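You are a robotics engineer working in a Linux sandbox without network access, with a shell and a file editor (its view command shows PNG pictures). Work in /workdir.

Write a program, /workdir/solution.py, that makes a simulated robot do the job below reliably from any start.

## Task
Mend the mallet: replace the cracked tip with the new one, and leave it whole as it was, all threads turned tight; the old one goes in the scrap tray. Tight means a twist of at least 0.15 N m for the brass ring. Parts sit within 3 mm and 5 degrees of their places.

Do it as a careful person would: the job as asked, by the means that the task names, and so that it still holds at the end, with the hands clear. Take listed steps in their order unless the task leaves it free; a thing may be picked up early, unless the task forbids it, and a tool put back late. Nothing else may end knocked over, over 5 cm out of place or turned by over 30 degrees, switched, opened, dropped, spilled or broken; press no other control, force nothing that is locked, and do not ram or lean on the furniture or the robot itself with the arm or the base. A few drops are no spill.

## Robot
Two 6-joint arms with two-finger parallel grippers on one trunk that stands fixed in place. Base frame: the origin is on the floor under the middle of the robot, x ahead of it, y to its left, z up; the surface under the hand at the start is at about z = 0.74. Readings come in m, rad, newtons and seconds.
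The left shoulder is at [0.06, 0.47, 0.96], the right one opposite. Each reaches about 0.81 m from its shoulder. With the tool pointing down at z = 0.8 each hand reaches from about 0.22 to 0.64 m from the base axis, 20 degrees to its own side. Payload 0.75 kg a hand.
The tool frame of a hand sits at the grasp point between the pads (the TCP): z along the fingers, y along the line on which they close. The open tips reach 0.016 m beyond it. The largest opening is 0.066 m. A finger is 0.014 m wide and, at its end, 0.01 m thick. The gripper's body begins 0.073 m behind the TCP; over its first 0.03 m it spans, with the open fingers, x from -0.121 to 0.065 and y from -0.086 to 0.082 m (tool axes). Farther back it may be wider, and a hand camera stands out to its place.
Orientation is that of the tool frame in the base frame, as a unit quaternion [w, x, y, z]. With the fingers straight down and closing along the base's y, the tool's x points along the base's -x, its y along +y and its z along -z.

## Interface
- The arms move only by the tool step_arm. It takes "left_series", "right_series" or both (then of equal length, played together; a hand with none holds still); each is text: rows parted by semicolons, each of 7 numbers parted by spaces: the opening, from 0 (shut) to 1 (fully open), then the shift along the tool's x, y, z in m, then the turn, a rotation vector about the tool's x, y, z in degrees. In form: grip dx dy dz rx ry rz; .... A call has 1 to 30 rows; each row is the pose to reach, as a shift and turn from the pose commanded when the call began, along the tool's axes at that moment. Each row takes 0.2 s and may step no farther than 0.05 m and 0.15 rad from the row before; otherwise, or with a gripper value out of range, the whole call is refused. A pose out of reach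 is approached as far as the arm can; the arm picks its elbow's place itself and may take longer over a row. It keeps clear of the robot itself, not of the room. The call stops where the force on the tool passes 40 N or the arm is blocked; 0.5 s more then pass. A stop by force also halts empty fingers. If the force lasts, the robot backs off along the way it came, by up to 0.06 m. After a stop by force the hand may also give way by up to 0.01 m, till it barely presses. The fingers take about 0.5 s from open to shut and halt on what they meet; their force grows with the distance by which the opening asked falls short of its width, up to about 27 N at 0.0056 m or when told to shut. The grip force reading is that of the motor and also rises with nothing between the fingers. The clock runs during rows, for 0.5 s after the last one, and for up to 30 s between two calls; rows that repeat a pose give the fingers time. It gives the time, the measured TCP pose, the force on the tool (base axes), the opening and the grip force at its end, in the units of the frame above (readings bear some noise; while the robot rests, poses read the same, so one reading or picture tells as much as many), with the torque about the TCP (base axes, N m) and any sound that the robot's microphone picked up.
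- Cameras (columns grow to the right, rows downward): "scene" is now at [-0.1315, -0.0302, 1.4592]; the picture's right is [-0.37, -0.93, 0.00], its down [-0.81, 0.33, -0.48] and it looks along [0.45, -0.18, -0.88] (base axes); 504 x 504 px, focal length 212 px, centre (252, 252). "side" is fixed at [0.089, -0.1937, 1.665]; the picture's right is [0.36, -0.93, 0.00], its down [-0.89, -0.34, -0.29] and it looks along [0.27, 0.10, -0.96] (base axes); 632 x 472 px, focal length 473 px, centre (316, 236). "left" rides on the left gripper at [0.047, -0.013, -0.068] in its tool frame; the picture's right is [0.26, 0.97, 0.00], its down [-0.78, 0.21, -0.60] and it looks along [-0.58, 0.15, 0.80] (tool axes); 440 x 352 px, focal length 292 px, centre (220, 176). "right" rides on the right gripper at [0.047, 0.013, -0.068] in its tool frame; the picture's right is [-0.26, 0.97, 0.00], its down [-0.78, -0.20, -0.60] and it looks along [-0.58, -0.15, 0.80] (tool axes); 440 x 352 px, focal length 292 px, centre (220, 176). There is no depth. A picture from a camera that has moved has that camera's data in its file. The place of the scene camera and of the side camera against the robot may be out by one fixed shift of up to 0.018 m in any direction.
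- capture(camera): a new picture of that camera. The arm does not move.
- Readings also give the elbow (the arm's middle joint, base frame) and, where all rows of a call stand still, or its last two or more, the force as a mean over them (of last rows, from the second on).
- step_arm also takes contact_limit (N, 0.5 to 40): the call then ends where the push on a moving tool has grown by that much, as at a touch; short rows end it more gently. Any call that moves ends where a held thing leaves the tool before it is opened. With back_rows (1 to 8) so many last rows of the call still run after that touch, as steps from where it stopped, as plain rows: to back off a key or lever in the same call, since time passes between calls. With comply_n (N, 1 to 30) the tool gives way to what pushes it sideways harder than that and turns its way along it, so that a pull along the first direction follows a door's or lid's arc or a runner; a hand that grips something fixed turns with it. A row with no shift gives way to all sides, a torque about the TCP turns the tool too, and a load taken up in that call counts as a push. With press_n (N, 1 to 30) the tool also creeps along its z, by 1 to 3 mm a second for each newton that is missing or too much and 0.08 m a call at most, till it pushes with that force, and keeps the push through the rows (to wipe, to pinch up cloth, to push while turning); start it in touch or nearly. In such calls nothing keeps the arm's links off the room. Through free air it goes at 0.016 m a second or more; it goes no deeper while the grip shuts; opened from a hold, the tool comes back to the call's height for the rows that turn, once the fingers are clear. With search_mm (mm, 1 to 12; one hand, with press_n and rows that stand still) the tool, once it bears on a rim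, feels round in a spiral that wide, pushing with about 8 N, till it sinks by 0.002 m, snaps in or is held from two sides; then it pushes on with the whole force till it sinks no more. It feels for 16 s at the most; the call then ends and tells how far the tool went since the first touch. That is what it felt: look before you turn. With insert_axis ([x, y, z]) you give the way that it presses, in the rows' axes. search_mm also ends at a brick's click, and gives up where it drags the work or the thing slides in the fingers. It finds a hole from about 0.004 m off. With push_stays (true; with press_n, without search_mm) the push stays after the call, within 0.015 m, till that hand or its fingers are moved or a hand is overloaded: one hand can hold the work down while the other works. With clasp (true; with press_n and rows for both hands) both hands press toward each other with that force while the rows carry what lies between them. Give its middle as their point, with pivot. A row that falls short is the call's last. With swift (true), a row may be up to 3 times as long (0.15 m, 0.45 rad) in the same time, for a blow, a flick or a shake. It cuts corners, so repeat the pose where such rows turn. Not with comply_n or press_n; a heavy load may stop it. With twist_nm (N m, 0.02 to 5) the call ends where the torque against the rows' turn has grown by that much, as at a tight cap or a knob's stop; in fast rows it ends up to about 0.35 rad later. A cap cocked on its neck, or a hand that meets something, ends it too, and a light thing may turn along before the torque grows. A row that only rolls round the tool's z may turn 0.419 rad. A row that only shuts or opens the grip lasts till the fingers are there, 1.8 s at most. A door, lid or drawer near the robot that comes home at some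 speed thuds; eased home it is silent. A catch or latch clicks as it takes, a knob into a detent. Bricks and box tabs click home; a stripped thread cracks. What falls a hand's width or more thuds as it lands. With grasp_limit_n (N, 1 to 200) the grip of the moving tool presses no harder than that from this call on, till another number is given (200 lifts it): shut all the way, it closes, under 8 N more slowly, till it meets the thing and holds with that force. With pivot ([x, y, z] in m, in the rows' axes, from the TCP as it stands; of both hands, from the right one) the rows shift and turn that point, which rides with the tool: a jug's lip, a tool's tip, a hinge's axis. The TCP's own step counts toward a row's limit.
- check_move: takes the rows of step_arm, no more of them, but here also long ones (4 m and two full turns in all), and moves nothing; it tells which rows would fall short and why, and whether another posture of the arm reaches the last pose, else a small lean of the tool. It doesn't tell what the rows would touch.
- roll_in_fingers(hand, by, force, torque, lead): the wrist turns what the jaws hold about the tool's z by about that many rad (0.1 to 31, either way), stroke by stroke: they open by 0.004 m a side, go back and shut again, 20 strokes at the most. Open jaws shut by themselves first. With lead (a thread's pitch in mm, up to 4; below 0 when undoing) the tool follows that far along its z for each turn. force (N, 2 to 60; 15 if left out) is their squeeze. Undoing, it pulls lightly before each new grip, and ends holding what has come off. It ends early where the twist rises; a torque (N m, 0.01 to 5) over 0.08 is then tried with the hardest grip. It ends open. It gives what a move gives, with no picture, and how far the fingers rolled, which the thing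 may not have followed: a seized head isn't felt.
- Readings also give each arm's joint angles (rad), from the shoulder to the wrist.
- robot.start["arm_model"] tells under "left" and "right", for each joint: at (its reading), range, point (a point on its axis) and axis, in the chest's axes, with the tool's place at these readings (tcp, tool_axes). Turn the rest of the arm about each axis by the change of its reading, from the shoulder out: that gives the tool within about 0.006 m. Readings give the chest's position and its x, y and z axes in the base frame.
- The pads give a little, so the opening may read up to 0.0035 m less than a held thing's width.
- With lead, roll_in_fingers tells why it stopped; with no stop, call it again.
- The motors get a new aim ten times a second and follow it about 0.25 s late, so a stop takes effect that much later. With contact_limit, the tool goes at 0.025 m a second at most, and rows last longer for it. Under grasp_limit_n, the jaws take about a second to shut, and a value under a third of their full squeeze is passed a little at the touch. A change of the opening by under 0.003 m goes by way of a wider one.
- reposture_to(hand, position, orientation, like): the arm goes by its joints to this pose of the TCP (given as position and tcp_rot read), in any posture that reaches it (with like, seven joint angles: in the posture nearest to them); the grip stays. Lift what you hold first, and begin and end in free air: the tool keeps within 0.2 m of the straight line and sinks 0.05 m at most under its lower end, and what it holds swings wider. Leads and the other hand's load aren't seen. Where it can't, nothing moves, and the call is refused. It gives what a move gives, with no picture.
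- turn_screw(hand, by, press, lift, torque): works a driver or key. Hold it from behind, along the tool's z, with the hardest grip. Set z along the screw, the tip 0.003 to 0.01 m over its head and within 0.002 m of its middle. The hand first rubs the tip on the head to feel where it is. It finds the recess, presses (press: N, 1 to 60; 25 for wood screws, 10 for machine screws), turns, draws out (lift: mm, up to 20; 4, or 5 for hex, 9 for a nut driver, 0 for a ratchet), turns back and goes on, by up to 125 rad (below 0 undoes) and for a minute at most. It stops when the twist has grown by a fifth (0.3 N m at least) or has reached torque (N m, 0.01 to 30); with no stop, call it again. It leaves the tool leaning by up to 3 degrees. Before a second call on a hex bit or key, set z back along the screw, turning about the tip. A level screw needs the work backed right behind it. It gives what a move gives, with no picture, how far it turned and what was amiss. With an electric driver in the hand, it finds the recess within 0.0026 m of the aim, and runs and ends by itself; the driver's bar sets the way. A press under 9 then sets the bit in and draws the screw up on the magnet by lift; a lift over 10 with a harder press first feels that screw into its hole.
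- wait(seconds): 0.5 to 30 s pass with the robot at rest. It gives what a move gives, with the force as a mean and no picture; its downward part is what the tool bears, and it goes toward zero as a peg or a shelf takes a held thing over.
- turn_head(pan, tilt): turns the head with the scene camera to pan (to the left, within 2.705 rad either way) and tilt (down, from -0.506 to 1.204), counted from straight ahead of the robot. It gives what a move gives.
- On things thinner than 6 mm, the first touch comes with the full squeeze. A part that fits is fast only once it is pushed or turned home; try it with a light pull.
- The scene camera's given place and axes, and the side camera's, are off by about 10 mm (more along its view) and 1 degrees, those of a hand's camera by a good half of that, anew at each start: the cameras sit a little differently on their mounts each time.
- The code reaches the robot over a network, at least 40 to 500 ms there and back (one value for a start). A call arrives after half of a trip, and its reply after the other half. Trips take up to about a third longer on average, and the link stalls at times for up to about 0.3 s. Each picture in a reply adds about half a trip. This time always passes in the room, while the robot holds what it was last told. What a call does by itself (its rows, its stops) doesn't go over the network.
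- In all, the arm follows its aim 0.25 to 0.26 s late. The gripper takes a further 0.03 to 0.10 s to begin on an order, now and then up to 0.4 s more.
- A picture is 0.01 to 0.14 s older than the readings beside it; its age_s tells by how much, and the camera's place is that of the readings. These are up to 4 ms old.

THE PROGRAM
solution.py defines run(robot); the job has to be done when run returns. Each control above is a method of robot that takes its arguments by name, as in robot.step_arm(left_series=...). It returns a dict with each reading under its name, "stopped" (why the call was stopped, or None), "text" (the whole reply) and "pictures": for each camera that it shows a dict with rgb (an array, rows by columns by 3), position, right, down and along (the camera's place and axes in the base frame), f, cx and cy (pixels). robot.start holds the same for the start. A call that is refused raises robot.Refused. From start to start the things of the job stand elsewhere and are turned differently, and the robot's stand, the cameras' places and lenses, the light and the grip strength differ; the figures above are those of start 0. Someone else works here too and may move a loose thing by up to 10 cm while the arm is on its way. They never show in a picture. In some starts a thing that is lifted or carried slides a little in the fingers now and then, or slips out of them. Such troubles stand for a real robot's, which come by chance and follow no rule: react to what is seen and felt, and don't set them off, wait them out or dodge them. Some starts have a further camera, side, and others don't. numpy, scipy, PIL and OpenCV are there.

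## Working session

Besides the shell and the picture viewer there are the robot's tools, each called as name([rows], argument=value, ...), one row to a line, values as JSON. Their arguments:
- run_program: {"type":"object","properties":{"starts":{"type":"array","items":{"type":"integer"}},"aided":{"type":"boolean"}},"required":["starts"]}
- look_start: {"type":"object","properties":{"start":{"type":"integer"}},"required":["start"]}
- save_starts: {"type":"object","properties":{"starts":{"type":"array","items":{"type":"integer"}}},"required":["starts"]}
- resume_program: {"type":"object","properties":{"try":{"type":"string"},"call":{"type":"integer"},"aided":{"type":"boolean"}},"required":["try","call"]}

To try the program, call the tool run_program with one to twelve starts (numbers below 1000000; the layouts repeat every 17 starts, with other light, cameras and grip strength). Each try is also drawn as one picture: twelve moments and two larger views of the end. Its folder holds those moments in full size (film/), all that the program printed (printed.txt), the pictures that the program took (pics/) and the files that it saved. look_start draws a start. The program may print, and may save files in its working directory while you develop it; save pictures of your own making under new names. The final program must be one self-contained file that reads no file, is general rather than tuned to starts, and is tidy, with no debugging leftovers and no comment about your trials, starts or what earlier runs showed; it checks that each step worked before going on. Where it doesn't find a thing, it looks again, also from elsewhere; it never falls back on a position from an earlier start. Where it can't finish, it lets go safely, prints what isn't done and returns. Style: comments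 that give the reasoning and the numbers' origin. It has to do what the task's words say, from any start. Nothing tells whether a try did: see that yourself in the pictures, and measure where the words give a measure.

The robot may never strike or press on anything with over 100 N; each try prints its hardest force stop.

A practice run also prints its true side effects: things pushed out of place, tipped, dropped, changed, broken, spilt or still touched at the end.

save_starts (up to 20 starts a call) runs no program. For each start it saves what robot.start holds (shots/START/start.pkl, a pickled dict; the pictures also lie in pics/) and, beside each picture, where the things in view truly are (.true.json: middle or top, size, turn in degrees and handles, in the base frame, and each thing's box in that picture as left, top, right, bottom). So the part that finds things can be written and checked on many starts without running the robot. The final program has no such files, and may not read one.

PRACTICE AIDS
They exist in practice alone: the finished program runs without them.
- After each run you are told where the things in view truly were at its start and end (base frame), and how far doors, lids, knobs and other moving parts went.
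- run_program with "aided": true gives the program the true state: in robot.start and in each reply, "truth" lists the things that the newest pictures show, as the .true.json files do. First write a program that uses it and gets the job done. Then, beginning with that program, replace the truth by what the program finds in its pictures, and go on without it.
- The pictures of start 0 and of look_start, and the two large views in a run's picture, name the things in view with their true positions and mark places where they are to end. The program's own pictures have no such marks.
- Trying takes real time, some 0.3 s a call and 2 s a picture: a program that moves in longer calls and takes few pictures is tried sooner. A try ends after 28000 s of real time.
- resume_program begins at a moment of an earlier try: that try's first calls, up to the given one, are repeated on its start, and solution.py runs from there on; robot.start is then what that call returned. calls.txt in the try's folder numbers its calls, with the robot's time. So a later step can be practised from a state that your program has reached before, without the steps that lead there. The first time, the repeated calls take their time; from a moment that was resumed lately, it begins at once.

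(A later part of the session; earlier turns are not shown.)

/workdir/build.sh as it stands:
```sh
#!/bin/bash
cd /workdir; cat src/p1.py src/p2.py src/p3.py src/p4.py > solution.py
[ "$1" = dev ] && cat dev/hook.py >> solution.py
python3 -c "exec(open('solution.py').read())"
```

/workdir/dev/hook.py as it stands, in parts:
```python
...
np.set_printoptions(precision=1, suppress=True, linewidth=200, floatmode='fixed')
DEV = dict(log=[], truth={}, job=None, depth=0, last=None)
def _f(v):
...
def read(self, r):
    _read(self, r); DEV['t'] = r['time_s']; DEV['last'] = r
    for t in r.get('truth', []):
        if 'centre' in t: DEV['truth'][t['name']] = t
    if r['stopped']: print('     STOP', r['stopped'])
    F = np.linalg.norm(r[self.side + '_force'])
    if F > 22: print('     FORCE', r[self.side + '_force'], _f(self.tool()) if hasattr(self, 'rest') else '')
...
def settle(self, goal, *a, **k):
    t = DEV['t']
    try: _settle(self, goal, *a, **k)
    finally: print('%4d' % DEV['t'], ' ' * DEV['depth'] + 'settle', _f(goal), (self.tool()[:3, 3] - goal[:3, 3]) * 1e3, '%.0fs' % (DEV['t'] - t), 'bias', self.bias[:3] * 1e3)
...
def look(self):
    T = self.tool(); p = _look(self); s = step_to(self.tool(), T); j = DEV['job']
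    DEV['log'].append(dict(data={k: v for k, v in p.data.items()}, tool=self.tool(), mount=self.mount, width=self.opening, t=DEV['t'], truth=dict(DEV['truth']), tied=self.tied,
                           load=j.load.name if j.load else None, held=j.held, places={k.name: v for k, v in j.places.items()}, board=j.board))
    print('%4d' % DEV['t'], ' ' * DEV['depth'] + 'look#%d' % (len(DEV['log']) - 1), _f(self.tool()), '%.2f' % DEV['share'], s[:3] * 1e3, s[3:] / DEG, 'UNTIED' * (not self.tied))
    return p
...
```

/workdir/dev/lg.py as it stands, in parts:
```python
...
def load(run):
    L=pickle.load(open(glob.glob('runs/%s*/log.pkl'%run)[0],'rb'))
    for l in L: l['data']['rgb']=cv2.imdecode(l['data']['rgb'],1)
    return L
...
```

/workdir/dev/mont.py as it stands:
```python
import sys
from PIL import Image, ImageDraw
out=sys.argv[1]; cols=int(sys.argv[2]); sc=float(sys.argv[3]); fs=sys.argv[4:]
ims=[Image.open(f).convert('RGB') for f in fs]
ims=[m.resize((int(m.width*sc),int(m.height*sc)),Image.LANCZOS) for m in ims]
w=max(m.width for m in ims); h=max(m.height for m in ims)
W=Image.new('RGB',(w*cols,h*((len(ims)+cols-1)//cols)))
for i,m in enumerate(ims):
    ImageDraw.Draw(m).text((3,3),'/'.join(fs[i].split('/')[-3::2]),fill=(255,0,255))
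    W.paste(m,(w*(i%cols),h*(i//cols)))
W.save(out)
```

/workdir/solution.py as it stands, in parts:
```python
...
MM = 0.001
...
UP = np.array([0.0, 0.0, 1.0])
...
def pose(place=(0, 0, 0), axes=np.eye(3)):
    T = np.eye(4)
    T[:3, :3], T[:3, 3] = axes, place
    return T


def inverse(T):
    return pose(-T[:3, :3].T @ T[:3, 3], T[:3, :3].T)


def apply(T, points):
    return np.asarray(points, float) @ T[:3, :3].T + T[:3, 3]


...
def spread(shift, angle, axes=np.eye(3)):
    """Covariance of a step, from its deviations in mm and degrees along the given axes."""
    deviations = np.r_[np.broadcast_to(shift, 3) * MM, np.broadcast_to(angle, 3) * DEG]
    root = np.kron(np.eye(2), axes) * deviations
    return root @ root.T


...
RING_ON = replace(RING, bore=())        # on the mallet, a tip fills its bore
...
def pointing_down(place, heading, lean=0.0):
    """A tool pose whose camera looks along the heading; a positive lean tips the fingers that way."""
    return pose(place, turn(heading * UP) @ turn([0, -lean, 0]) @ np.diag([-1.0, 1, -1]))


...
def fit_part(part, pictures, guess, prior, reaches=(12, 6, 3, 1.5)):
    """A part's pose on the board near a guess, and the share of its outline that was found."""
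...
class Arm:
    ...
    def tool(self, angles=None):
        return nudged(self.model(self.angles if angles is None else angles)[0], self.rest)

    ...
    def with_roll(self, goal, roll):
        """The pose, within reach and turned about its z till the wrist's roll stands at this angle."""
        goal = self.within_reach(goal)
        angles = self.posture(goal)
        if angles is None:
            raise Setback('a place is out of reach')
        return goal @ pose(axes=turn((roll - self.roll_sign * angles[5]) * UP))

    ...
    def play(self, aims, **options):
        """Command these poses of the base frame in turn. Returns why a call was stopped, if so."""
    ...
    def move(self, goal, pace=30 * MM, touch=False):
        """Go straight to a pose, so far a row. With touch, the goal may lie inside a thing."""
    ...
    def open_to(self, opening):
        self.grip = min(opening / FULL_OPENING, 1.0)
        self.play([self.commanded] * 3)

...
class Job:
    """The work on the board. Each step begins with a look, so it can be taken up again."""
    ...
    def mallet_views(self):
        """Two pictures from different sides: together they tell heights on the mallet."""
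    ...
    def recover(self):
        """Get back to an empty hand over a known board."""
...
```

run_program(starts=[101,102,106,108], aided=true)

```text
start 101: the program ran to its end; ended at 1035 s after 491 calls; force stops 0; side effects: none; picture: runs/019_start101/film.png
truly, at the start (base frame, m): tip middle [0.47, -0.037, 0.76], turned 42.0 degrees; brass ring middle [0.41, 0.02, 0.805], turned -90.0 degrees; cracked tip middle [0.41, 0.02, 0.813], turned -90.0 degrees; scrap tray top [0.486, 0.075, 0.752], turned 93.0 degrees; mallet middle [0.41, -0.067, 0.777], turned -90.0 degrees; mallet work board middle [0.43, -0.02, 0.765], turned -90.0 degrees; scrap tray middle [0.486, 0.075, 0.759], turned 93.0 degrees; mallet leaflet middle [0.752, -0.059, 0.873], turned -93.0 degrees
truly, at the end (base frame, m): tip middle [0.475, -0.072, 0.76], turned 44.0 degrees; brass ring middle [0.349, -0.102, 0.755], turned -170.0 degrees; cracked tip middle [0.403, 0.082, 0.76], turned -93.0 degrees; scrap tray top [0.487, 0.042, 0.752], turned 95.0 degrees; folded yellow t-shirt middle [0.42, -0.505, 0.771], turned -89.0 degrees; folded yellow t-shirt middle [0.43, -0.5, 0.75], turned -91.0 degrees; black two-by-four brick middle [0.42, 0.579, 0.746], turned -88.0 degrees; black two-by-four brick middle [0.323, 0.612, 0.746], turned -90.0 degrees; black two-by-four brick middle [0.374, 0.614, 0.746], turned 88.0 degrees; black two-by-four brick middle [0.425, 0.645, 0.746], turned 86.0 degrees; black two-by-six brick middle [0.324, 0.688, 0.746], turned 92.0 degrees; black two-by-six brick middle [0.374, 0.691, 0.746], turned -91.0 degrees; mallet middle [0.417, -0.108, 0.777], turned -88.0 degrees
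6 [ 0.5  1.3 -0.5] [0.3 0.1 0.1] 
        sight scrap tray
 953   look#116 <-1.5 -1.5 190.3 t180> 0.99 [-1.1  0.5 -0.4] [0.1 0.3 0.1] 
        sight scrap tray 0.97<-60.1 75.7 0.5 t0>
 957   look#117 <-1.9 -1.3 190.4 t180> 1.00 [-0.5 -0.6  0.2] [-0.1 -0.1 -0.0] 
        sight scrap tray 0.97<-59.2 75.9 0.5 t0>
 960   look#118 <-1.2 -1.3 192.0 t180> 1.00 [ 0.7  0.2 -0.3] [-0.1 -0.1  0.1] 
        sight scrap tray 0.98<-59.9 76.5 -0.1 t1>
 964   look#119 <-0.4 -1.0 186.1 t180> 1.00 [1.0 0.8 0.0] [ 0.2 -0.0 -0.0] 
        sight scrap tray 0.98<-59.9 76.3 -0.1 t0>
 967   look#120 <0.0 2.4 192.9 t179> 0.96 [ 0.6  1.7 -0.2] [0.3 0.1 0.0] 
        sight scrap tray
 978   look#121 <140.1 1.1 191.8 t179> 0.82 [-0.8  1.7  0.1] [0.2 0.2 0.0] 
        sight scrap tray
 982   look#122 <141.0 -0.4 191.9 t179> 0.86 [-1.3 -0.0  0.0] [-0.0  0.2  0.0] 
        sight scrap tray
 985   look#123 <142.2 -0.4 191.1 t180> 0.87 [-0.3 -0.9  0.3] [-0.1  0.0  0.1] 
        sight scrap tray
 989   look#124 <141.6 0.4 190.3 t180> 0.93 [ 0.9  0.5 -0.1] [ 0.1  0.0 -0.0] 
        sight scrap tray 0.94<-60.3 76.4 -0.1 t1>
 992   look#125 <140.4 2.3 190.3 t180> 0.86 [-0.1  1.5 -0.3] [0.3 0.0 0.0] 
        sight scrap tray 0.98<-61.4 75.9 -0.1 t0>
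1002   look#126 <-82.3 3.5 195.8 t162> 0.96 [-0.4  3.3  0.3] [ 0.4  0.0 -0.1] 
        sight scrap tray 0.94<-60.0 75.3 0.3 t0>
1006   look#127 <-79.7 0.8 177.1 t163> 1.00 [-1.1  0.5  0.6] [0.0 0.2 0.0] 
        sight scrap tray 0.97<-59.9 75.8 0.4 t0>
1009   look#128 <-79.8 1.9 193.4 t162> 1.00 [-0.4 -0.1 -0.3] [-0.1  0.0  0.1] 
        sight scrap tray 0.97<-59.4 76.2 0.4 t0>
1013   look#129 <-79.8 3.3 196.1 t162> 0.80 [ 0.9  1.1 -0.2] [ 0.0 -0.2 -0.0] 
        sight scrap tray 0.11<-96.1 93.2 0.0 t0>
1016   look#130 <-77.5 2.5 181.1 t163> 0.78 [ 1.1  2.0 -0.8] [ 0.2 -0.0 -0.0] 
        sight scrap tray
1020   look#131 <-80.6 -0.3 197.4 t162> 1.00 [ 0.6  0.1 -0.4] [0.1 0.1 0.0] 
        sight scrap tray 0.50<-54.8 67.6 0.0 t0>
1020  find scrap tray -> EXC Setback('the scrap tray is not to be found') 
1020 scrap_old_tip -> EXC Setback('the scrap tray is not to be found')    ## brass [ 79 -66   7] t0 | crack [-103   -6   12] t0 | tip [53 61 12] t0 | scrap [-60  77  11] t0 | malle [87  1 29] t0 | board [0.434, -0.06] -88.0
Setback: the scrap tray is not to be found.
Not done: scrap old tip, seat new tip, screw ring on.
cpu 64 s, robot 1035 s ('left', array([-0.3,  0.3,  0.1, -4.7, -0.5,  1.9])) ('right', array([ 0.7, -0.0, -0.1,  2.3, -0.1,  0.7]))

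start 102: the program ran to its end; ended at 593 s after 267 calls; force stops 0; side effects: none; picture: runs/019_start102/film.png
truly, at the start (base frame, m): tip middle [0.297, -0.254, 0.76], turned 160.0 degrees; brass ring middle [0.36, -0.08, 0.805], turned -90.0 degrees; cracked tip middle [0.36, -0.08, 0.813], turned -90.0 degrees; scrap tray top [0.34, 0.03, 0.752], turned -90.0 degrees; scrap tray middle [0.34, 0.03, 0.759], turned -90.0 degrees; mallet middle [0.36, -0.167, 0.777], turned -90.0 degrees; folded yellow t-shirt middle [0.37, -0.605, 0.771], turned -89.0 degrees; folded yellow t-shirt middle [0.38, -0.601, 0.75], turned -91.0 degrees; mallet work board middle [0.38, -0.12, 0.765], turned -90.0 degrees; crumpled yellow t-shirt middle [0.638, -0.587, 0.773]; mallet leaflet middle [0.723, -0.072, 0.873], turned -83.0 degrees
truly, at the end (base frame, m): tip middle [0.358, -0.083, 0.813], turned -139.0 degrees; brass ring middle [0.358, -0.083, 0.805], turned -61.0 degrees; cracked tip middle [0.341, 0.026, 0.764], turned -133.0 degrees; scrap tray top [0.337, 0.028, 0.752], turned -90.0 degrees; black two-by-four brick middle [0.37, 0.479, 0.746], turned -88.0 degrees; black two-by-four brick middle [0.324, 0.514, 0.746], turned 88.0 degrees; black two-by-four brick middle [0.274, 0.512, 0.746], turned -90.0 degrees; black two-by-four brick middle [0.376, 0.545, 0.746], turned 86.0 degrees; folded yellow t-shirt middle [0.37, -0.605, 0.771], turned -89.0 degrees; black two-by-six brick middle [0.324, 0.591, 0.746], turned -91.0 degrees; black two-by-six brick middle [0.274, 0.588, 0.746], turned 92.0 degrees; folded yellow t-shirt middle [0.38, -0.601, 0.75], turned -91.0 degrees; yellow two-by-two brick middle [0.373, 0.603,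 0.746], turned 95.0 degrees; mallet middle [0.359, -0.17, 0.777], turned -90.0 degrees; mallet work board middle [0.378, -0.122, 0.765], turned -90.0 degrees
.7] [-0.0 -0.1  0.0] 
 468   on_mallet brass ring [pic] 0.0534 -> <-0.3 0.0 52.7 t1> 
 477   settle <-0.3 0.0 70.7 t180> [-0.4  0.5  0.3] 10s bias [-1.6  1.8  2.5]
 479  grip_ring 0.0534 -2.8000 -> <-0.3 0.0 52.7 t1>    ## brass [ 0  0 60] t0 | crack [-108  -17   16] t0 | tip [ 0 -1 65] t0 | scrap [-110  -21   11] t0 | malle [87  0 29] t0 | board [0.378, -0.122] -90.0
 493  roll 5.60 -> 2.80 twist -0.06 z 69.3 w 35.9
 508   look#38 <2.8 -2.1 74.1 t179> 0.96 [ 0.8 -1.6  0.5] [-0.1 -0.1  0.0] 
 508   on_mallet brass ring [pic] 0.0520 -> <-0.1 -0.1 51.2 t0> 
 517   settle <-0.1 -0.1 69.2 t180> [ 0.2 -0.1 -0.2] 10s bias [-3.2  2.7  1.4]
 519  grip_ring 0.0520 -2.8000 -> <-0.1 -0.1 51.2 t0>    ## brass [ 0  0 59] t0 | crack [-108  -17   16] t0 | tip [ 0 -1 65] t0 | scrap [-110  -21   11] t0 | malle [87  0 29] t0 | board [0.378, -0.122] -90.0
 532  roll 5.60 -> 2.79 twist -0.16 z 66.7 w 36.0
 547   look#39 <2.5 -1.4 71.3 t180> 0.99 [ 0.7 -1.2  0.5] [ 0.0 -0.1  0.0] 
 547   on_mallet brass ring [pic] 0.0507 -> <-0.4 -0.0 50.2 t0> 
 557   settle <-0.4 -0.0 68.2 t180> [ 0.2 -0.0  0.6] 10s bias [-2.3  2.6  1.5]
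 559  grip_ring 0.0507 -2.8000 -> <-0.4 -0.0 50.2 t0>    ## brass [ 0 -1 57] t0 | crack [-108  -17   16] t0 | tip [-1 -1 65] t0 | scrap [-110  -21   11] t0 | malle [86  0 29] t0 | board [0.378, -0.122] -90.0
     STOP stopped in row 18 (right hand): the torque grew by the amount asked; the commanded pose is now the measured one
 566  roll 5.60 -> -0.42 twist 0.43 z 68.2 w 35.3
 567   roll 0.02 -> -0.42 twist 0.04 z 68.2 w 34.9
 568   roll 0.02 -> -0.41 twist -0.28 z 68.1 w 34.9
 569   roll 0.02 -> -0.39 twist -0.40 z 68.2 w 35.1
 570   roll 0.02 -> -0.38 twist -0.48 z 68.2 w 35.1
 570  tighten -> 0.4829    ## brass [ 1  0 57] t1 | crack [-108  -17   16] t0 | tip [ 1 -1 65] t1 | scrap [-110  -21   11] t0 | malle [87  0 29] t1 | board [0.378, -0.122] -90.0
 574  use right -> None 
 580  look#40 <-0.3 -1.2 107.0 t180> 0.93 [ 0.6 -2.1  0.0] [-0.1 -0.2  0.1] 
 586  look#41 <-0.3 -1.5 106.5 t180> 0.97 [-0.1 -1.8  0.4] [ 0.1  0.1 -0.1] 
 586  on_mallet brass ring [pic,pic] 0.0500 -> <0.0 0.3 49.8 t0> 
The ring is tight, at a twist of 0.48 N m.
 586 screw_ring_on -> None    ## brass [ 1  0 57] t0 | crack [-108  -17   16] t0 | tip [ 1  0 65] t0 | scrap [-110  -21   11] t0 | malle [88  1 29] t0 | board [0.378, -0.122] -90.0
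The mallet is mended.
cpu 27 s, robot 593 s ('left', array([0.0, 0.0, 0.0, 0.0, 0.0, 0.0])) ('right', array([ 0.1, -0.0,  0.4, -1.7, -1.5,  1.1]))

start 106: the program ran to its end; ended at 1075 s after 548 calls; force stops 0; side effects: none; picture: runs/019_start106/film.png
truly, at the start (base frame, m): tip middle [0.528, -0.083, 0.76], turned 28.0 degrees; brass ring middle [0.46, -0.03, 0.805], turned -90.0 degrees; cracked tip middle [0.46, -0.03, 0.813], turned -90.0 degrees; scrap tray top [0.419, 0.051, 0.752], turned 89.0 degrees; scrap tray middle [0.419, 0.051, 0.759], turned 89.0 degrees; mallet middle [0.46, -0.117, 0.777], turned -90.0 degrees; mallet work board middle [0.48, -0.07, 0.765], turned -90.0 degrees
truly, at the end (base frame, m): tip middle [0.527, -0.084, 0.76], turned 29.0 degrees; brass ring middle [0.389, -0.113, 0.755], turned -102.0 degrees; cracked tip middle [0.422, 0.05, 0.764], turned -112.0 degrees; scrap tray top [0.417, 0.05, 0.752], turned 89.0 degrees; black two-by-four brick middle [0.374, 0.562, 0.746], turned -90.0 degrees; folded yellow t-shirt middle [0.47, -0.555, 0.771], turned -89.0 degrees; folded yellow t-shirt middle [0.48, -0.551, 0.75], turned -91.0 degrees; black two-by-six brick middle [0.374, 0.638, 0.746], turned 92.0 degrees; black two-by-six brick middle [0.424, 0.641, 0.746], turned -91.0 degrees
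  sight cracked tip 0.67<-81.9 -38.5 17.3 t100> 0.64<164.4 19.5 -0.0 t0> 0.54<46.5 11.4 13.2 t100>
1021   look#175 <140.7 -1.2 191.7 t180> 0.84 [ 0.6 -1.0 -0.4] [-0.2  0.0  0.0] 
        sight cracked tip 0.51<184.8 21.6 13.2 t100> 0.33<121.7 17.6 -0.0 t0>
1025   look#176 <139.9 -0.4 190.5 t180> 0.85 [ 0.1 -0.0  0.2] [0.1 0.1 0.0] 
        sight cracked tip 0.61<36.4 -4.5 13.3 t100> 0.49<157.4 22.1 13.2 t100> 0.38<-43.1 -32.1 13.3 t100>
1028   look#177 <36.6 -17.5 115.6 t180> 1.00 [-0.2 -0.3  0.4] [-0.1 -0.0 -0.1] 
        sight cracked tip 0.52<-79.4 -34.8 4.0 t0> 0.52<-4.3 9.8 16.1 t0> 0.21<-33.4 -31.4 -0.0 t0>
1031   look#178 <-33.3 -32.6 120.0 t179> 0.91 [-0.2  0.0  0.2] [0.1 0.0 0.0] 
        sight cracked tip 0.38<8.6 23.8 29.2 t100> 0.24<88.4 -85.1 13.3 t100> 0.23<-74.6 -37.7 4.0 t0>
1036   look#179 <143.3 1.2 187.5 t180> 0.93 [ 0.7  0.4 -0.0] [ 0.1 -0.0 -0.1] 
        sight cracked tip 0.77<153.9 21.7 13.2 t100> 0.67<32.0 16.8 13.2 t100> 0.66<-76.8 -35.0 4.1 t0>
1040   look#180 <140.4 -2.4 188.5 t180> 0.82 [ 0.7 -0.7  0.1] [-0.1  0.0  0.0] 
        sight cracked tip 0.42<101.0 10.5 13.3 t100> 0.39<22.0 10.0 16.0 t0> 0.24<86.1 -66.5 -0.0 t0>
1049   look#181 <-81.0 -0.4 193.6 t158> 0.95 [-0.0 -0.5 -0.6] [-0.2 -0.1  0.0] 
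        sight cracked tip 0.82<-81.6 -35.3 4.0 t0> 0.66<121.3 16.8 -0.0 t0> 0.54<9.0 27.1 13.3 t100>
1053   look#182 <-79.7 -0.2 178.0 t159> 0.98 [ 0.9 -0.3 -0.2] [-0.0 -0.2 -0.1] 
        sight cracked tip 0.43<-36.7 18.8 13.3 t100>
1056   look#183 <-79.2 -0.8 193.0 t158> 1.00 [0.8 0.2 0.3] [ 0.0 -0.1 -0.0] 
        sight cracked tip
1059   look#184 <-79.7 -0.9 187.7 t159> 1.00 [-0.0 -0.1  0.2] [-0.1  0.0  0.0] 
        sight cracked tip
1063   look#185 <-80.6 0.5 188.3 t158> 1.00 [-0.6 -0.6 -0.8] [-0.1 -0.1  0.1] 
        sight cracked tip 0.43<-79.8 -33.2 4.0 t0>
1066   look#186 <-79.9 0.2 186.0 t159> 1.00 [ 0.2 -1.1 -2.6] [-0.3 -0.3  0.0] 
        sight cracked tip 0.69<-81.6 -35.0 4.0 t0> 0.30<-75.6 4.8 -0.0 t0>
1066  find cracked tip -> EXC Setback('the cracked tip is not to be found') 
1066 scrap_old_tip -> EXC Setback('the cracked tip is not to be found')    ## brass [ 82 -70   7] t0 | crack [-81 -37  16] t0 | tip [53 68 12] t0 | scrap [-81 -42  11] t0 | malle [87  0 29] t0 | board [0.479, -0.071] -90.0
Setback: the cracked tip is not to be found.
Not done: scrap old tip, seat new tip, screw ring on.
cpu 102 s, robot 1075 s ('left', array([0.0, 0.0, 0.0, 0.0, 0.0, 0.0])) ('right', array([-0.9,  0.2, -0.2,  1.5,  1.2, -1.3]))

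start 108: the program ran to its end; ended at 256 s after 121 calls; force stops 0; side effects: none; picture: runs/019_start108/film.png
truly, at the start (base frame, m): tip middle [0.32, 0.079, 0.76], turned 15.0 degrees; brass ring middle [0.276, 0.233, 0.805], turned -45.0 degrees; cracked tip middle [0.276, 0.233, 0.813], turned -45.0 degrees; scrap tray top [0.226, 0.315, 0.752], turned -128.0 degrees; mallet leaflet middle [0.506, 0.465, 0.873], turned -53.0 degrees; scrap tray middle [0.226, 0.315, 0.759], turned -128.0 degrees; mallet middle [0.337, 0.172, 0.777], turned -45.0 degrees; mallet work board middle [0.318, 0.219, 0.765], turned -45.0 degrees; crumpled yellow t-shirt middle [0.328, 0.789, 0.767]
truly, at the end (base frame, m): tip middle [0.32, 0.079, 0.76], turned 15.0 degrees; brass ring middle [0.276, 0.233, 0.805], turned -45.0 degrees; cracked tip middle [0.276, 0.233, 0.813], turned -45.0 degrees; scrap tray top [0.226, 0.315, 0.752], turned -128.0 degrees; mallet leaflet middle [0.506, 0.465, 0.873], turned -53.0 degrees; scrap tray middle [0.226, 0.315, 0.759], turned -128.0 degrees; mallet middle [0.337, 0.172, 0.777], turned -45.0 degrees; mallet work board middle [0.318, 0.219, 0.765], turned -45.0 degrees
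ck [ 0  0 65] t0 | tip [140 -78  12] t0 | scrap [-93  23  11] t0 | malle [87  0 29] t0 | board [0.318, 0.219] -45.0
 190 take_ring_off -> EXC Setback('the ring is not on the mallet')    ## brass [ 0  0 57] t0 | crack [ 0  0 65] t0 | tip [140 -78  12] t0 | scrap [-93  23  11] t0 | malle [87  0 29] t0 | board [0.318, 0.219] -45.0
Setback: the ring is not on the mallet.
 201  look#27 <1.0 -0.7 150.9 t180> 0.93 [-0.5 -0.3 -0.3] [-0.0  0.1 -0.0] 
 201 recover -> None 
 201  use left -> None 
 205  look#28 <-2.1 0.2 103.1 t179> 0.94 [-0.8 -0.4  0.0] [-0.0  0.1 -0.1] 
 211  look#29 <-1.0 1.0 103.8 t180> 0.96 [0.0 0.2 0.4] [ 0.1 -0.1 -0.0] 
 211  on_mallet brass ring [pic,pic] 0.0520 -> <0.4 -0.0 49.5 t1> 
 211  use left -> None 
 218   look#30 <-0.1 0.3 76.8 t180> 0.90 [-0.2 -0.1  0.4] [-0.1 -0.1  0.0] 
 218   on_mallet brass ring [pic] 0.0495 -> None 
 218  grip_ring 0.0495 2.8000 -> EXC Setback('the ring is not on the mallet')    ## brass [ 0  0 57] t0 | crack [ 0  0 65] t0 | tip [140 -78  12] t0 | scrap [-93  23  11] t0 | malle [87  0 29] t0 | board [0.318, 0.219] -45.0
 218 take_ring_off -> EXC Setback('the ring is not on the mallet')    ## brass [ 0  0 57] t0 | crack [ 0  0 65] t0 | tip [140 -78  12] t0 | scrap [-93  23  11] t0 | malle [87  0 29] t0 | board [0.318, 0.219] -45.0
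Setback: the ring is not on the mallet.
 229  look#31 <0.7 -0.6 151.1 t179> 0.94 [-0.4 -0.1 -0.2] [ 0.0  0.1 -0.0] 
 229 recover -> None 
 229  use left -> None 
 233  look#32 <-1.7 -0.7 103.7 t180> 0.94 [-0.4 -0.2  0.1] [-0.0 -0.0  0.1] 
 239  look#33 <-1.0 -0.4 104.9 t180> 0.93 [0.1 0.5 0.5] [ 0.0 -0.2 -0.0] 
 239  on_mallet brass ring [pic,pic] 0.0520 -> <0.4 -0.1 49.5 t1> 
 239  use left -> None 
 246   look#34 <0.8 -0.5 76.4 t180> 0.86 [-0.5  0.2  0.2] [-0.1 -0.1  0.0] 
 246   on_mallet brass ring [pic] 0.0495 -> None 
 246  grip_ring 0.0495 2.8000 -> EXC Setback('the ring is not on the mallet')    ## brass [ 0  0 57] t0 | crack [ 0  0 65] t0 | tip [140 -78  12] t0 | scrap [-93  23  11] t0 | malle [87  0 29] t0 | board [0.318, 0.219] -45.0
 246 take_ring_off -> EXC Setback('the ring is not on the mallet')    ## brass [ 0  0 57] t0 | crack [ 0  0 65] t0 | tip [140 -78  12] t0 | scrap [-93  23  11] t0 | malle [87  0 29] t0 | board [0.318, 0.219] -45.0
Setback: the ring is not on the mallet.
Not done: take ring off, scrap old tip, seat new tip, screw ring on.
cpu 13 s, robot 256 s ('left', array([ 1.4, -0.2,  0.1, -0.7, -1.0, -1.3])) ('right', array([0.0, 0.0, 0.0, 0.0, 0.0, 0.0]))
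```

```bash
cd /workdir; cat > v.sh <<'E'
#!/bin/bash
# v.sh run from to [width]
f=$(ls -d runs/$1*|head -1); [ -f $f/log.txt ] && f=$f/log.txt || f=$f/printed.txt
sed -n "$2,$3p" $f | sed -e 's/ \+/ /g' | cut -c1-${4:-130}
E
chmod +x v.sh; grep -n Setback: runs/019_start101/printed.txt; grep -n "##" runs/019_start101/printed.txt | sed -e 's/ \+/ /g' | cut -c1-230 | head -14; python3 dev/lg.py 019_start108 28 29 30
```

```text
61:Setback: the new tip is not to be found.
101:Setback: the fingers closed to 0 mm, not on the brass ring.
126:Setback: the fingers closed to 0 mm, not on the brass ring.
145:Setback: the fingers closed to 0 mm, not on the brass ring.
164:Setback: the fingers closed to 0 mm, not on the brass ring.
263:Setback: the scrap tray is not to be found.
317:Setback: the scrap tray is not to be found.
363:Setback: the scrap tray is not to be found.
60: 148 take_ring_off -> EXC Setback('the new tip is not to be found') ## brass [ 0 0 57] t0 | crack [ 0 0 65] t0 | tip [57 60 12] t0 | scrap [-55 76 11] t0 | malle [87 0 29] t0 | board [0.43, -0.02] -90.0
76: 188 grip_ring 0.0497 2.8000 -> <-0.1 -0.1 49.9 t0> ## brass [ 0 1 57] t0 | crack [ 0 1 65] t0 | tip [57 60 12] t0 | scrap [-55 76 11] t0 | malle [87 1 29] t0 | board [0.43, -0.02] -90.0
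81: 222 grip_ring 0.0512 2.8000 -> <0.3 -0.2 51.0 t0> ## brass [ 0 0 58] t0 | crack [ 1 1 65] t0 | tip [57 60 12] t0 | scrap [-55 76 11] t0 | malle [87 1 29] t0 | board [0.43, -0.02] -90.0
86: 258 grip_ring 0.0523 2.8000 -> <0.2 -0.4 52.6 t1> ## brass [ 0 0 60] t0 | crack [ 0 0 65] t0 | tip [57 60 12] t0 | scrap [-55 76 11] t0 | malle [87 0 29] t0 | board [0.43, -0.02] -90.0
91: 294 grip_ring 0.0539 2.8000 -> <-0.0 -0.4 53.9 t0> ## brass [ 0 0 63] t0 | crack [ 0 0 67] t0 | tip [57 60 12] t0 | scrap [-55 76 11] t0 | malle [86 0 31] t0 | board [0.43, -0.02] -90.0
97: 335 grip_ring 0.0547 2.8000 -> <-0.7 -0.2 54.5 t0> ## brass [ 0 1 61] t0 | crack [ 0 1 65] t0 | tip [57 60 12] t0 | scrap [-55 76 11] t0 | malle [86 1 29] t0 | board [0.43, -0.02] -90.0
100: 340 take_ring_off -> EXC Setback('the fingers closed to 0 mm, not on the brass ring') ## brass [ 1 -4 62] t4 | crack [ 1 -4 66] t4 | tip [55 61 12] t0 | scrap [-57 76 11] t0 | malle [88 0 29] t4 | board [0.428, -0.03] -90.0
116: 396 grip_ring 0.0536 2.8000 -> <0.4 -0.4 54.2 t0> ## brass [ 1 0 61] t0 | crack [ 1 1 65] t0 | tip [55 61 12] t0 | scrap [-57 76 11] t0 | malle [88 1 29] t0 | board [0.428, -0.03] -90.0
122: 432 grip_ring 0.0547 2.8000 -> <0.5 -0.5 54.3 t0> ## brass [ 1 0 61] t0 | crack [ 1 1 65] t0 | tip [55 61 12] t0 | scrap [-57 76 11] t0 | malle [88 1 29] t0 | board [0.428, -0.03] -90.0
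125: 436 take_ring_off -> EXC Setback('the fingers closed to 0 mm, not on the brass ring') ## brass [ 1 -4 62] t5 | crack [ 1 -4 66] t5 | tip [55 61 12] t0 | scrap [-58 77 11] t0 | malle [88 0 29] t5 | board [0.426, -0.042] -89.0
141: 490 grip_ring 0.0545 2.8000 -> <0.9 0.2 54.9 t0> ## brass [ 1 0 61] t0 | crack [ 1 1 65] t0 | tip [55 61 12] t0 | scrap [-57 77 11] t0 | malle [88 0 29] t0 | board [0.426, -0.042] -89.0
144: 494 take_ring_off -> EXC Setback('the fingers closed to 0 mm, not on the brass ring') ## brass [ 1 6 63] t6 | crack [ 2 7 66] t6 | tip [54 61 12] t0 | scrap [-59 76 11] t0 | malle [88 1 30] t6 | board [0.432, -0.049] -89.0
160: 543 grip_ring 0.0546 2.8000 -> <0.6 0.0 54.9 t0> ## brass [ 1 1 61] t0 | crack [ 0 0 65] t0 | tip [54 61 12] t0 | scrap [-59 76 11] t0 | malle [87 1 29] t0 | board [0.432, -0.049] -89.0
163: 547 take_ring_off -> EXC Setback('the fingers closed to 0 mm, not on the brass ring') ## brass [ 1 4 62] t5 | crack [ 0 4 66] t5 | tip [53 61 12] t0 | scrap [-60 77 11] t0 | malle [87 1 29] t5 | board [0.434, -0.06] -88.0
```

View /workdir/tmp/m.png

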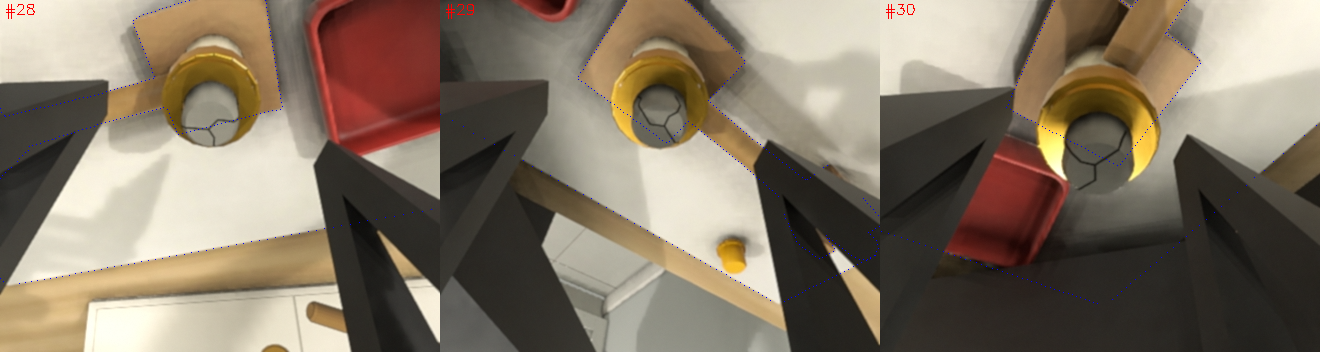

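```bash
cd /workdir; ./v.sh 019_start101 1 24 150; echo ...; ./v.sh 019_start101 73 100 100
```

```text
 19 look#0 <-31.7 -10.1 169.4 t176> 0.95 [ 0.9 11.7 1.4] [3.2 2.8 1.8] 
 23 look#1 <-33.3 -25.4 148.7 t180> 0.98 [-0.5 -0.4 -0.2] [ 0.4 -0.3 -0.1] 
 23 use left -> None 
 23 survey -> None 
 23 recover -> None 
 23 use left -> None 
 27 look#2 <0.4 0.5 106.0 t180> 0.98 [-0.1 -0.1 0.1] [ 0.0 0.0 -0.1] 
 33 look#3 <-0.9 -0.6 102.0 t179> 0.90 [-0.5 -0.2 -0.5] [0.1 0.3 0.0] 
 33 on_mallet brass ring [pic,pic] 0.0520 -> <-0.1 0.1 49.6 t1> 
 sight scrap tray 0.81<-53.9 75.0 -0.0 t0>
 37 look#4 <-55.0 79.3 149.5 t180> 0.95 [-0.3 0.8 -0.5] [-0.1 0.1 -0.1] 
 sight scrap tray 0.99<-55.2 76.0 -0.8 t0>
 37 find scrap tray -> <-55.2 76.0 -0.8 t0> 
 sight new tip 0.83<57.1 59.5 -0.0 t0> 0.71<-150.5 -181.9 -8.0 t0> 0.57<-225.0 -181.7 5.3 t100>
 43 look#5 <59.9 58.5 118.1 t164> 0.98 [-1.1 0.7 -1.9] [-0.1 0.3 -0.0] 
 sight new tip 0.35<59.8 73.7 13.2 t100>
 48 look#6 <-152.5 -179.6 115.4 t179> 1.00 [-0.5 0.8 0.7] [ 0.0 -0.0 -0.0] 
 sight new tip
 51 look#7 <-235.9 -181.2 116.2 t179> 0.82 [-0.3 -0.1 0.4] [-0.1 0.0 -0.1] 
 sight new tip 0.42<68.6 73.7 13.2 t100>
 58 look#8 <75.4 67.7 110.7 t158> 1.00 [-1.1 0.3 -0.1] [0.0 0.2 0.0] 
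 sight new tip
 63 look#9 <0.0 -1.3 187.4 t180> 0.95 [ 0.4 -0.1 -0.1] [ 0.1 0.1 -0.0] 
 sight new tip 0.95<56.9 60.1 -0.0 t0>
...
 183 look#31 <1.0 -0.1 78.7 t179> 1.00 [-0.6 0.8 0.0] [ 0.2 0.1 -0.0] 
 183 on_mallet brass ring [pic] 0.0497 -> <-0.1 -0.1 49.9 t0> 
 186 settle <-0.1 -0.1 67.9 t180> [ 0.4 -0.1 0.8] 4s bias [-0.0 0.6 1.2]
 188 grip_ring 0.0497 2.8000 -> <-0.1 -0.1 49.9 t0> ## brass [ 0 1 57] t0 | crack [ 0 1 65] t0 | tip
 198 roll -5.60 -> -2.79 twist 0.09 z 70.3 w 36.0
 211 look#32 <0.4 0.8 76.1 t180> 0.97 [-0.4 0.6 -0.0] [ 0.2 -0.0 -0.0] 
 211 on_mallet brass ring [pic] 0.0512 -> <0.3 -0.2 51.0 t0> 
 221 settle <0.3 -0.2 69.0 t180> [0.7 0.2 0.6] 10s bias [-0.0 0.6 -0.6]
 222 grip_ring 0.0512 2.8000 -> <0.3 -0.2 51.0 t0> ## brass [ 0 0 58] t0 | crack [ 1 1 65] t0 | tip 
 232 roll -5.60 -> -2.79 twist 0.09 z 72.0 w 35.4
 245 look#33 <-1.2 -0.8 72.3 t180> 0.98 [-0.3 1.3 0.1] [ 0.2 0.0 -0.1] 
 245 on_mallet brass ring [pic] 0.0523 -> <0.2 -0.4 52.6 t1> 
 257 settle <0.2 -0.4 70.6 t180> [-0.3 -0.8 -2.2] 12s bias [-0.2 -0.1 1.1]
 258 grip_ring 0.0523 2.8000 -> <0.2 -0.4 52.6 t1> ## brass [ 0 0 60] t0 | crack [ 0 0 65] t0 | tip 
 268 roll -5.60 -> -2.79 twist 0.11 z 69.7 w 35.6
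 281 look#34 <-0.2 0.3 76.5 t180> 0.98 [-0.1 1.0 0.2] [ 0.2 0.0 -0.0] 
 281 on_mallet brass ring [pic] 0.0539 -> <-0.0 -0.4 53.9 t0> 
 292 settle <-0.0 -0.4 71.9 t180> [ 0.0 -0.1 -0.8] 12s bias [-0.3 0.3 0.4]
 294 grip_ring 0.0539 2.8000 -> <-0.0 -0.4 53.9 t0> ## brass [ 0 0 63] t0 | crack [ 0 0 67] t0 | tip
 304 roll -5.60 -> -2.79 twist 0.06 z 75.1 w 35.9
 307 ring_is_free -> False 
 322 look#35 <-0.5 0.9 76.8 t180> 1.00 [0.1 1.6 0.0] [ 0.2 -0.1 -0.0] 
 322 on_mallet brass ring [pic] 0.0547 -> <-0.7 -0.2 54.5 t0> 
 334 settle <-0.7 -0.2 72.5 t180> [ 0.3 -0.8 2.1] 12s bias [-0.1 0.3 -1.6]
 335 grip_ring 0.0547 2.8000 -> <-0.7 -0.2 54.5 t0> ## brass [ 0 1 61] t0 | crack [ 0 1 65] t0 | tip
 STOP stopped in row 12 (left hand): the held thing left the tool; the commanded pose is now the mea
 338 roll -5.60 -> 1.42 twist -0.12 z 75.4 w 0.0
 340 take_ring_off -> EXC Setback('the fingers closed to 0 mm, not on the brass ring') ## brass [ 1 
```

```bash
cd /workdir; grep -nE "STOP|roll|settle|ring_is_free|held" runs/019_start101/printed.txt | sed -e 's/ \+/ /g' | cut -c1-110 | sed -n 12,52p; python3 dev/lg.py 019_start101 5 34 35; ls runs/019_start101/pics | sed -n 40,46p
```

```text
99: 338 roll -5.60 -> 1.42 twist -0.12 z 75.4 w 0.0
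115: 395 settle <0.4 -0.4 72.2 t180> [1.0 0.2 2.2] 11s bias [-0.1 -0.8 -1.4]
117: 406 roll -5.60 -> -2.79 twist 0.06 z 81.6 w 35.7
118: 409 ring_is_free -> False 
121: 430 settle <0.5 -0.5 72.3 t180> [ 0.6 -0.4 -0.8] 6s bias [ 0.4 -0.5 -2.5]
123: STOP stopped in row 14 (left hand): the held thing left the tool; the commanded pose is now the measured 
124: 435 roll -5.60 -> 1.16 twist -0.03 z 72.1 w 0.1
140: 489 settle <0.9 0.2 72.9 t180> [-0.8 -0.4 0.5] 5s bias [ 1.7 -1.8 -2.0]
142: STOP stopped in row 12 (right hand): the held thing left the tool; the commanded pose is now the measured
143: 493 roll -5.60 -> 1.44 twist -0.07 z 73.9 w 0.0
159: 542 settle <0.6 0.0 72.9 t180> [-0.4 0.4 -0.5] 3s bias [ 0.7 0.7 -6.6]
161: STOP stopped in row 9 (right hand): the held thing left the tool; the commanded pose is now the measured 
162: 546 roll -5.60 -> 1.80 twist -0.07 z 73.3 w 0.3
178: 603 settle <0.9 0.3 72.9 t180> [-1.1 -0.1 -2.1] 12s bias [-0.4 0.3 -3.4]
180: 614 roll -5.60 -> -2.79 twist 0.10 z 73.1 w 35.9
181: 617 ring_is_free -> True 
183: held <-2.4 -0.2 16.3 t179> 
185: held <-2.0 -0.2 15.6 t179> 
186: 632 settle <79.9 -71.7 20.9 t179> [ 0.6 -0.2 0.7] 2s bias [ 1.3 0.2 -2.8]
200: 679 settle <1.4 0.3 81.7 t172> [ 0.9 0.7 -0.2] 3s bias [ 0.2 0.0 -2.8]
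202: 690 settle <1.4 -0.5 82.3 t172> [-0.4 0.2 1.9] 12s bias [-0.1 -0.5 0.8]
205: held <3.9 0.1 31.2 t176> 
208: held <3.4 0.1 31.4 t177> 
211: held <3.4 0.3 31.5 t177> 
214: held <3.5 0.4 31.6 t176> 
217: held <3.5 0.3 31.9 t175> 
220: held <3.6 0.3 32.1 t175> 
223: held <3.6 0.3 32.1 t175> 
226: held <3.6 0.3 32.1 t175> 
229: held <3.5 0.2 32.1 t175> 
232: held <3.6 0.3 32.2 t175> 
235: held <3.5 0.3 32.2 t175> 
238: held <3.6 0.3 32.5 t174> 
241: held <3.6 0.3 32.5 t174> NOFIT
244: held <2.1 0.4 32.8 t178> 
247: held <2.0 0.3 33.0 t178> 
250: held <3.5 0.4 32.6 t174> 
253: held <3.6 0.4 32.6 t173> 
256: held <3.5 0.3 32.5 t174> 
259: held <3.6 0.3 32.6 t173> 
265: held <3.8 0.2 32.5 t173> 
050_left.png
054_left.json
054_left.png
057_left.json
057_left.png
059_left.json
059_left.png
```

View /workdir/tmp/m.png

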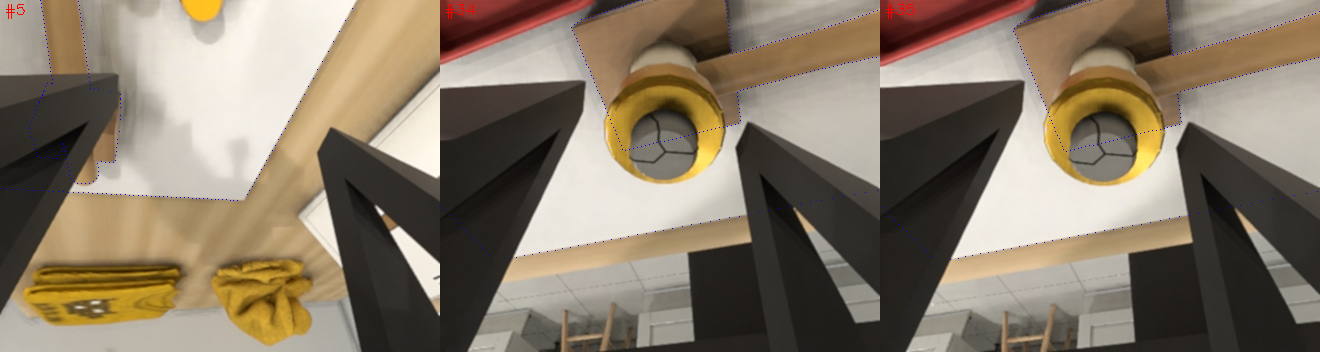

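```bash
cd /workdir; grep capture runs/019_start101/calls.txt | awk '($2>306&&$2<309)||($2>408&&$2<411)||($2>616&&$2<619)'; ls runs/019_start101/pics | tr '\n' ' ' | sed 's/[0-9]*_[a-z]*.json//g' | cut -c1-1500; ./v.sh 019_start101 192 206 190;  grep -n "STOP" runs/019_start101/printed.txt | tail -1
```

```text
141 307.4 s capture
192 409.7 s capture
296 617.5 s capture
 000_left.png  000_right.png  000_scene.png  000_side.png  006_scene.png  011_left.png  013_left.png  014_left.png  017_left.png  020_left.png  023_left.png  026_left.png  030_left.png  033_left.png  035_left.png  039_left.png  043_left.png  045_left.png  048_left.png  050_left.png  054_left.png  057_left.png  059_left.png  062_left.png  064_left.png  067_left.png  071_left.png  074_left.png  076_left.png  079_left.png  081_left.png  084_left.png  088_left.png  090_left.png  095_left.png  099_left.png  103_left.png  106_left.png  111_left.png  122_left.png  139_left.png  156_left.png  172_left.png  177_left.png  194_left.png  197_scene.png  200_left.png  202_left.png  205_left.png  208_left.png  212_left.png  227_left.png  233_left.png  245_left.png  248_scene.png  252_right.png  254_right.png  255_right.png  257_right.png  260_right.png  263_right.png  267_right.png  278_right.png  281_scene.png  284_right.png  286_right.png  289_right.png  291_right.png  296_right.png  305_right.png  308_scene.png  311_right.png  313_right.png  316_right.png  318_right.png  322_right.png  337_right.png  339_right.png  344_right.png  353_right.png  355_right.png  361_left.png  363_left.png  366_left.png  370_left.png  384_left.png  386_left.png  388_left.png  390_left.png  392_left.png  395_left.png  397_left.png  399_left.png  401_left.png  404_left.png  406_left.png  409_left.png  411_left.png  413_left.png  415_left.png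  417_left.png  419_left.png  423_left.png  425_left.png  428_left.png
 645 look#63 <-1.1 2.2 107.6 t180> 0.90 [-1.5 0.5 0.7] [0.2 0.1 0.1] 
 650 look#64 <2.2 -0.8 102.8 t179> 0.99 [ 0.1 0.0 -0.7] [ 0.0 -0.1 -0.0] 
 650 on_mallet cracked tip [pic,pic] 0.0530 -> <0.9 0.3 53.4 t1> 
 650 plan cracked tip <0.9 0.3 53.4 t1> (-55 82 3) [0.0000,1.7453,-1.7453,3.1416] [left,right] -> [left,<1.8 1.2 81.5 t172>] 
 667 look#65 <-19.9 -24.8 168.3 t180> 0.93 [11.9 -7.5 -0.1] [ 0.2 0.1 -0.0] 
 670 look#66 <-34.6 -21.7 147.1 t179> 0.99 [-0.5 0.4 0.7] [-0.1 -0.1 -0.1] 
 670 use left -> None 
 674 look#67 <0.6 2.7 124.5 t172> 0.97 [-0.1 0.4 0.1] [-0.0 0.1 -0.0] 
 679 settle <1.4 0.3 81.7 t172> [ 0.9 0.7 -0.2] 3s bias [ 0.2 0.0 -2.8]
 679 look#68 <1.8 1.5 82.0 t172> 1.00 [-0.5 0.5 0.5] [-0.1 0.0 -0.0] 
 690 settle <1.4 -0.5 82.3 t172> [-0.4 0.2 1.9] 12s bias [-0.1 -0.5 0.8]
 694 pick cracked tip (-55 82 3) [0.0000,1.7453,-1.7453,3.1416] -> True ## brass [ 79 -66 7] t0 | crack [ 2 1 81] t0 | tip [53 61 12] t0 | scrap [-60 77 11] t0 | malle [87 1 29] t0 | board [
 699 look#69 <-56.7 76.5 167.9 t173> 0.93 [-0.2 -0.2 0.3] [-0.0 0.1 -0.2] 
 held <3.9 0.1 31.2 t176> 
 sight scrap tray 0.70<-40.3 77.0 -0.4 t0>
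161:     STOP stopped in row 9 (right hand): the held thing left the tool; the commanded pose is now the measured one
```

```bash
cd /workdir; P=runs/019_start101/pics; python3 dev/mont.py tmp/m.png 3 1 $P/177_left.png $P/233_left.png $P/337_right.png; grep -n "tip" runs/019_start101/printed.txt | sed -n 1,3p | cut -c1-100; sed -n 150,165p runs/019_start101/calls.txt | tr '\n' ';'
```

```text
14:        sight new tip 0.83<57.1 59.5 -0.0 t0> 0.71<-150.5 -181.9 -8.0 t0> 0.57<-225.0 -181.7 5.3 
16:        sight new tip 0.35<59.8 73.7 13.2 t100>
18:        sight new tip
150 328.7 s step_arm;151 330.0 s step_arm;152 331.4 s step_arm;153 332.8 s step_arm;154 334.2 s step_arm;155 335.7 s step_arm;156 338.8 s step_arm;157 340.1 s step_arm;158 341.7 s step_arm;159 344.3 s step_arm;160 348.0 s step_arm;161 348.3 s capture;162 351.7 s step_arm;163 355.5 s step_arm;164 355.8 s capture;165 360.7 s step_arm;
```

View /workdir/tmp/m.png

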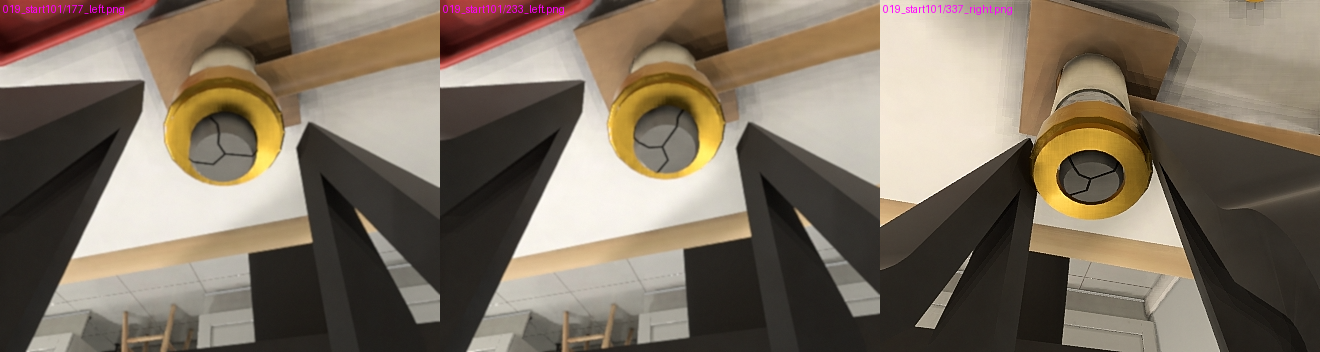

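```bash
cd /workdir; P=runs/019_start101/pics; python3 dev/mont.py tmp/m.png 2 1 $P/172_left.png $P/227_left.png; python3 - <<'E'
import os; os.chdir('/workdir')
exec(open('dev/lg.py').read())
for r in ('018','019_start101','019_start102','019_start106','019_start108'):
    L=load(r); seen=set()
    for l in L:
        k=l['mount'][:3,3].round(5).tobytes()
        if k not in seen: seen.add(k); print(r,l['mount'][:3,3]*1e3)
E
```

```text
018 [ 54.08  19.53 -71.97]
019_start101 [ 41.81 -11.34 -67.11]
019_start101 [ 47.59  15.70 -65.94]
019_start102 [ 43.63   8.86 -66.05]
019_start106 [ 46.96  15.06 -71.94]
019_start108 [ 42.05 -10.37 -61.16]
```

View /workdir/tmp/m.png

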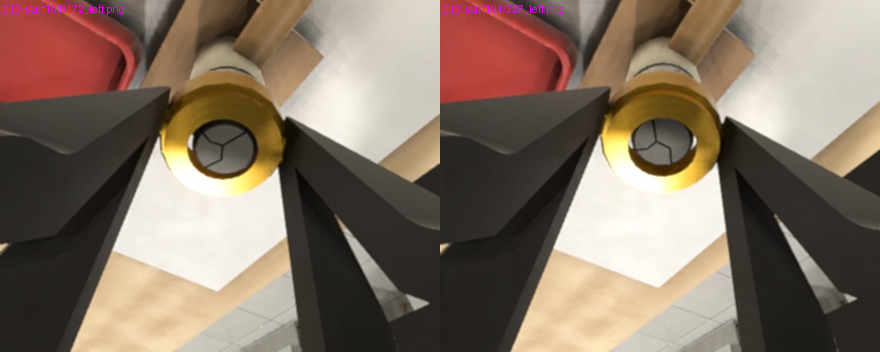

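```bash
cd /workdir; python3 - <<'E'
s=open('dev/hook.py').read()
s=s.replace("DEV = dict(","""import builtins
_LOG = open('log.txt', 'w')
def print(*a, **k):
    builtins.print(*a, **k, file=_LOG, flush=True)
    if a and str(a[0]).startswith(('Setback', 'The ', 'Not', 'EXP')): builtins.print(DEV.get('t', 0), *[str(x)[:150] for x in a], **k)
DEV = dict(""",1)
open('dev/hook.py','w').write(s)
E
cat > dev/x1.py <<'E'

def _run(robot):
    job = Job(robot); job.recover(); job.mallet_views(); arm = job.arm
    for z, xs, w in ((82, (0, -3, -5, -7, -9, 6, 9, 11, 13, 15), 36), (68, (0, -6, -9, -12, 12, 15, 18), 52), (63, (0,), 52), (58, (0, -9, -12, -15, 15, 18, 21), 52)):
        for x in xs:
            arm.open_to(w * MM)
            arm.move(arm.with_roll(pointing_down(.085 * UP, 0), 0.6))
            p = job.look(); ring, _ = fit_part(RING_ON, [p], pose(.05 * UP), spread((1.5, 1.5, .3), 1))
            arm.settle(arm.with_roll(pointing_down([*ring[:2, 3], z * MM], 0), 0.6) @ pose([-x * MM, 0, 0]))
            c = apply(inverse(arm.tool()), ring[:3, 3]) * 1e3
            arm.grip = 0; arm.play([arm.commanded] * 10, grasp_limit_n=4)
            print('EXP z %d x %.1f y %.1f -> w %.1f' % (z, c[0], c[1], arm.opening * 1e3))
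E
./build.sh dev; cat dev/x1.py >> solution.py
```

```text
(no output)
```

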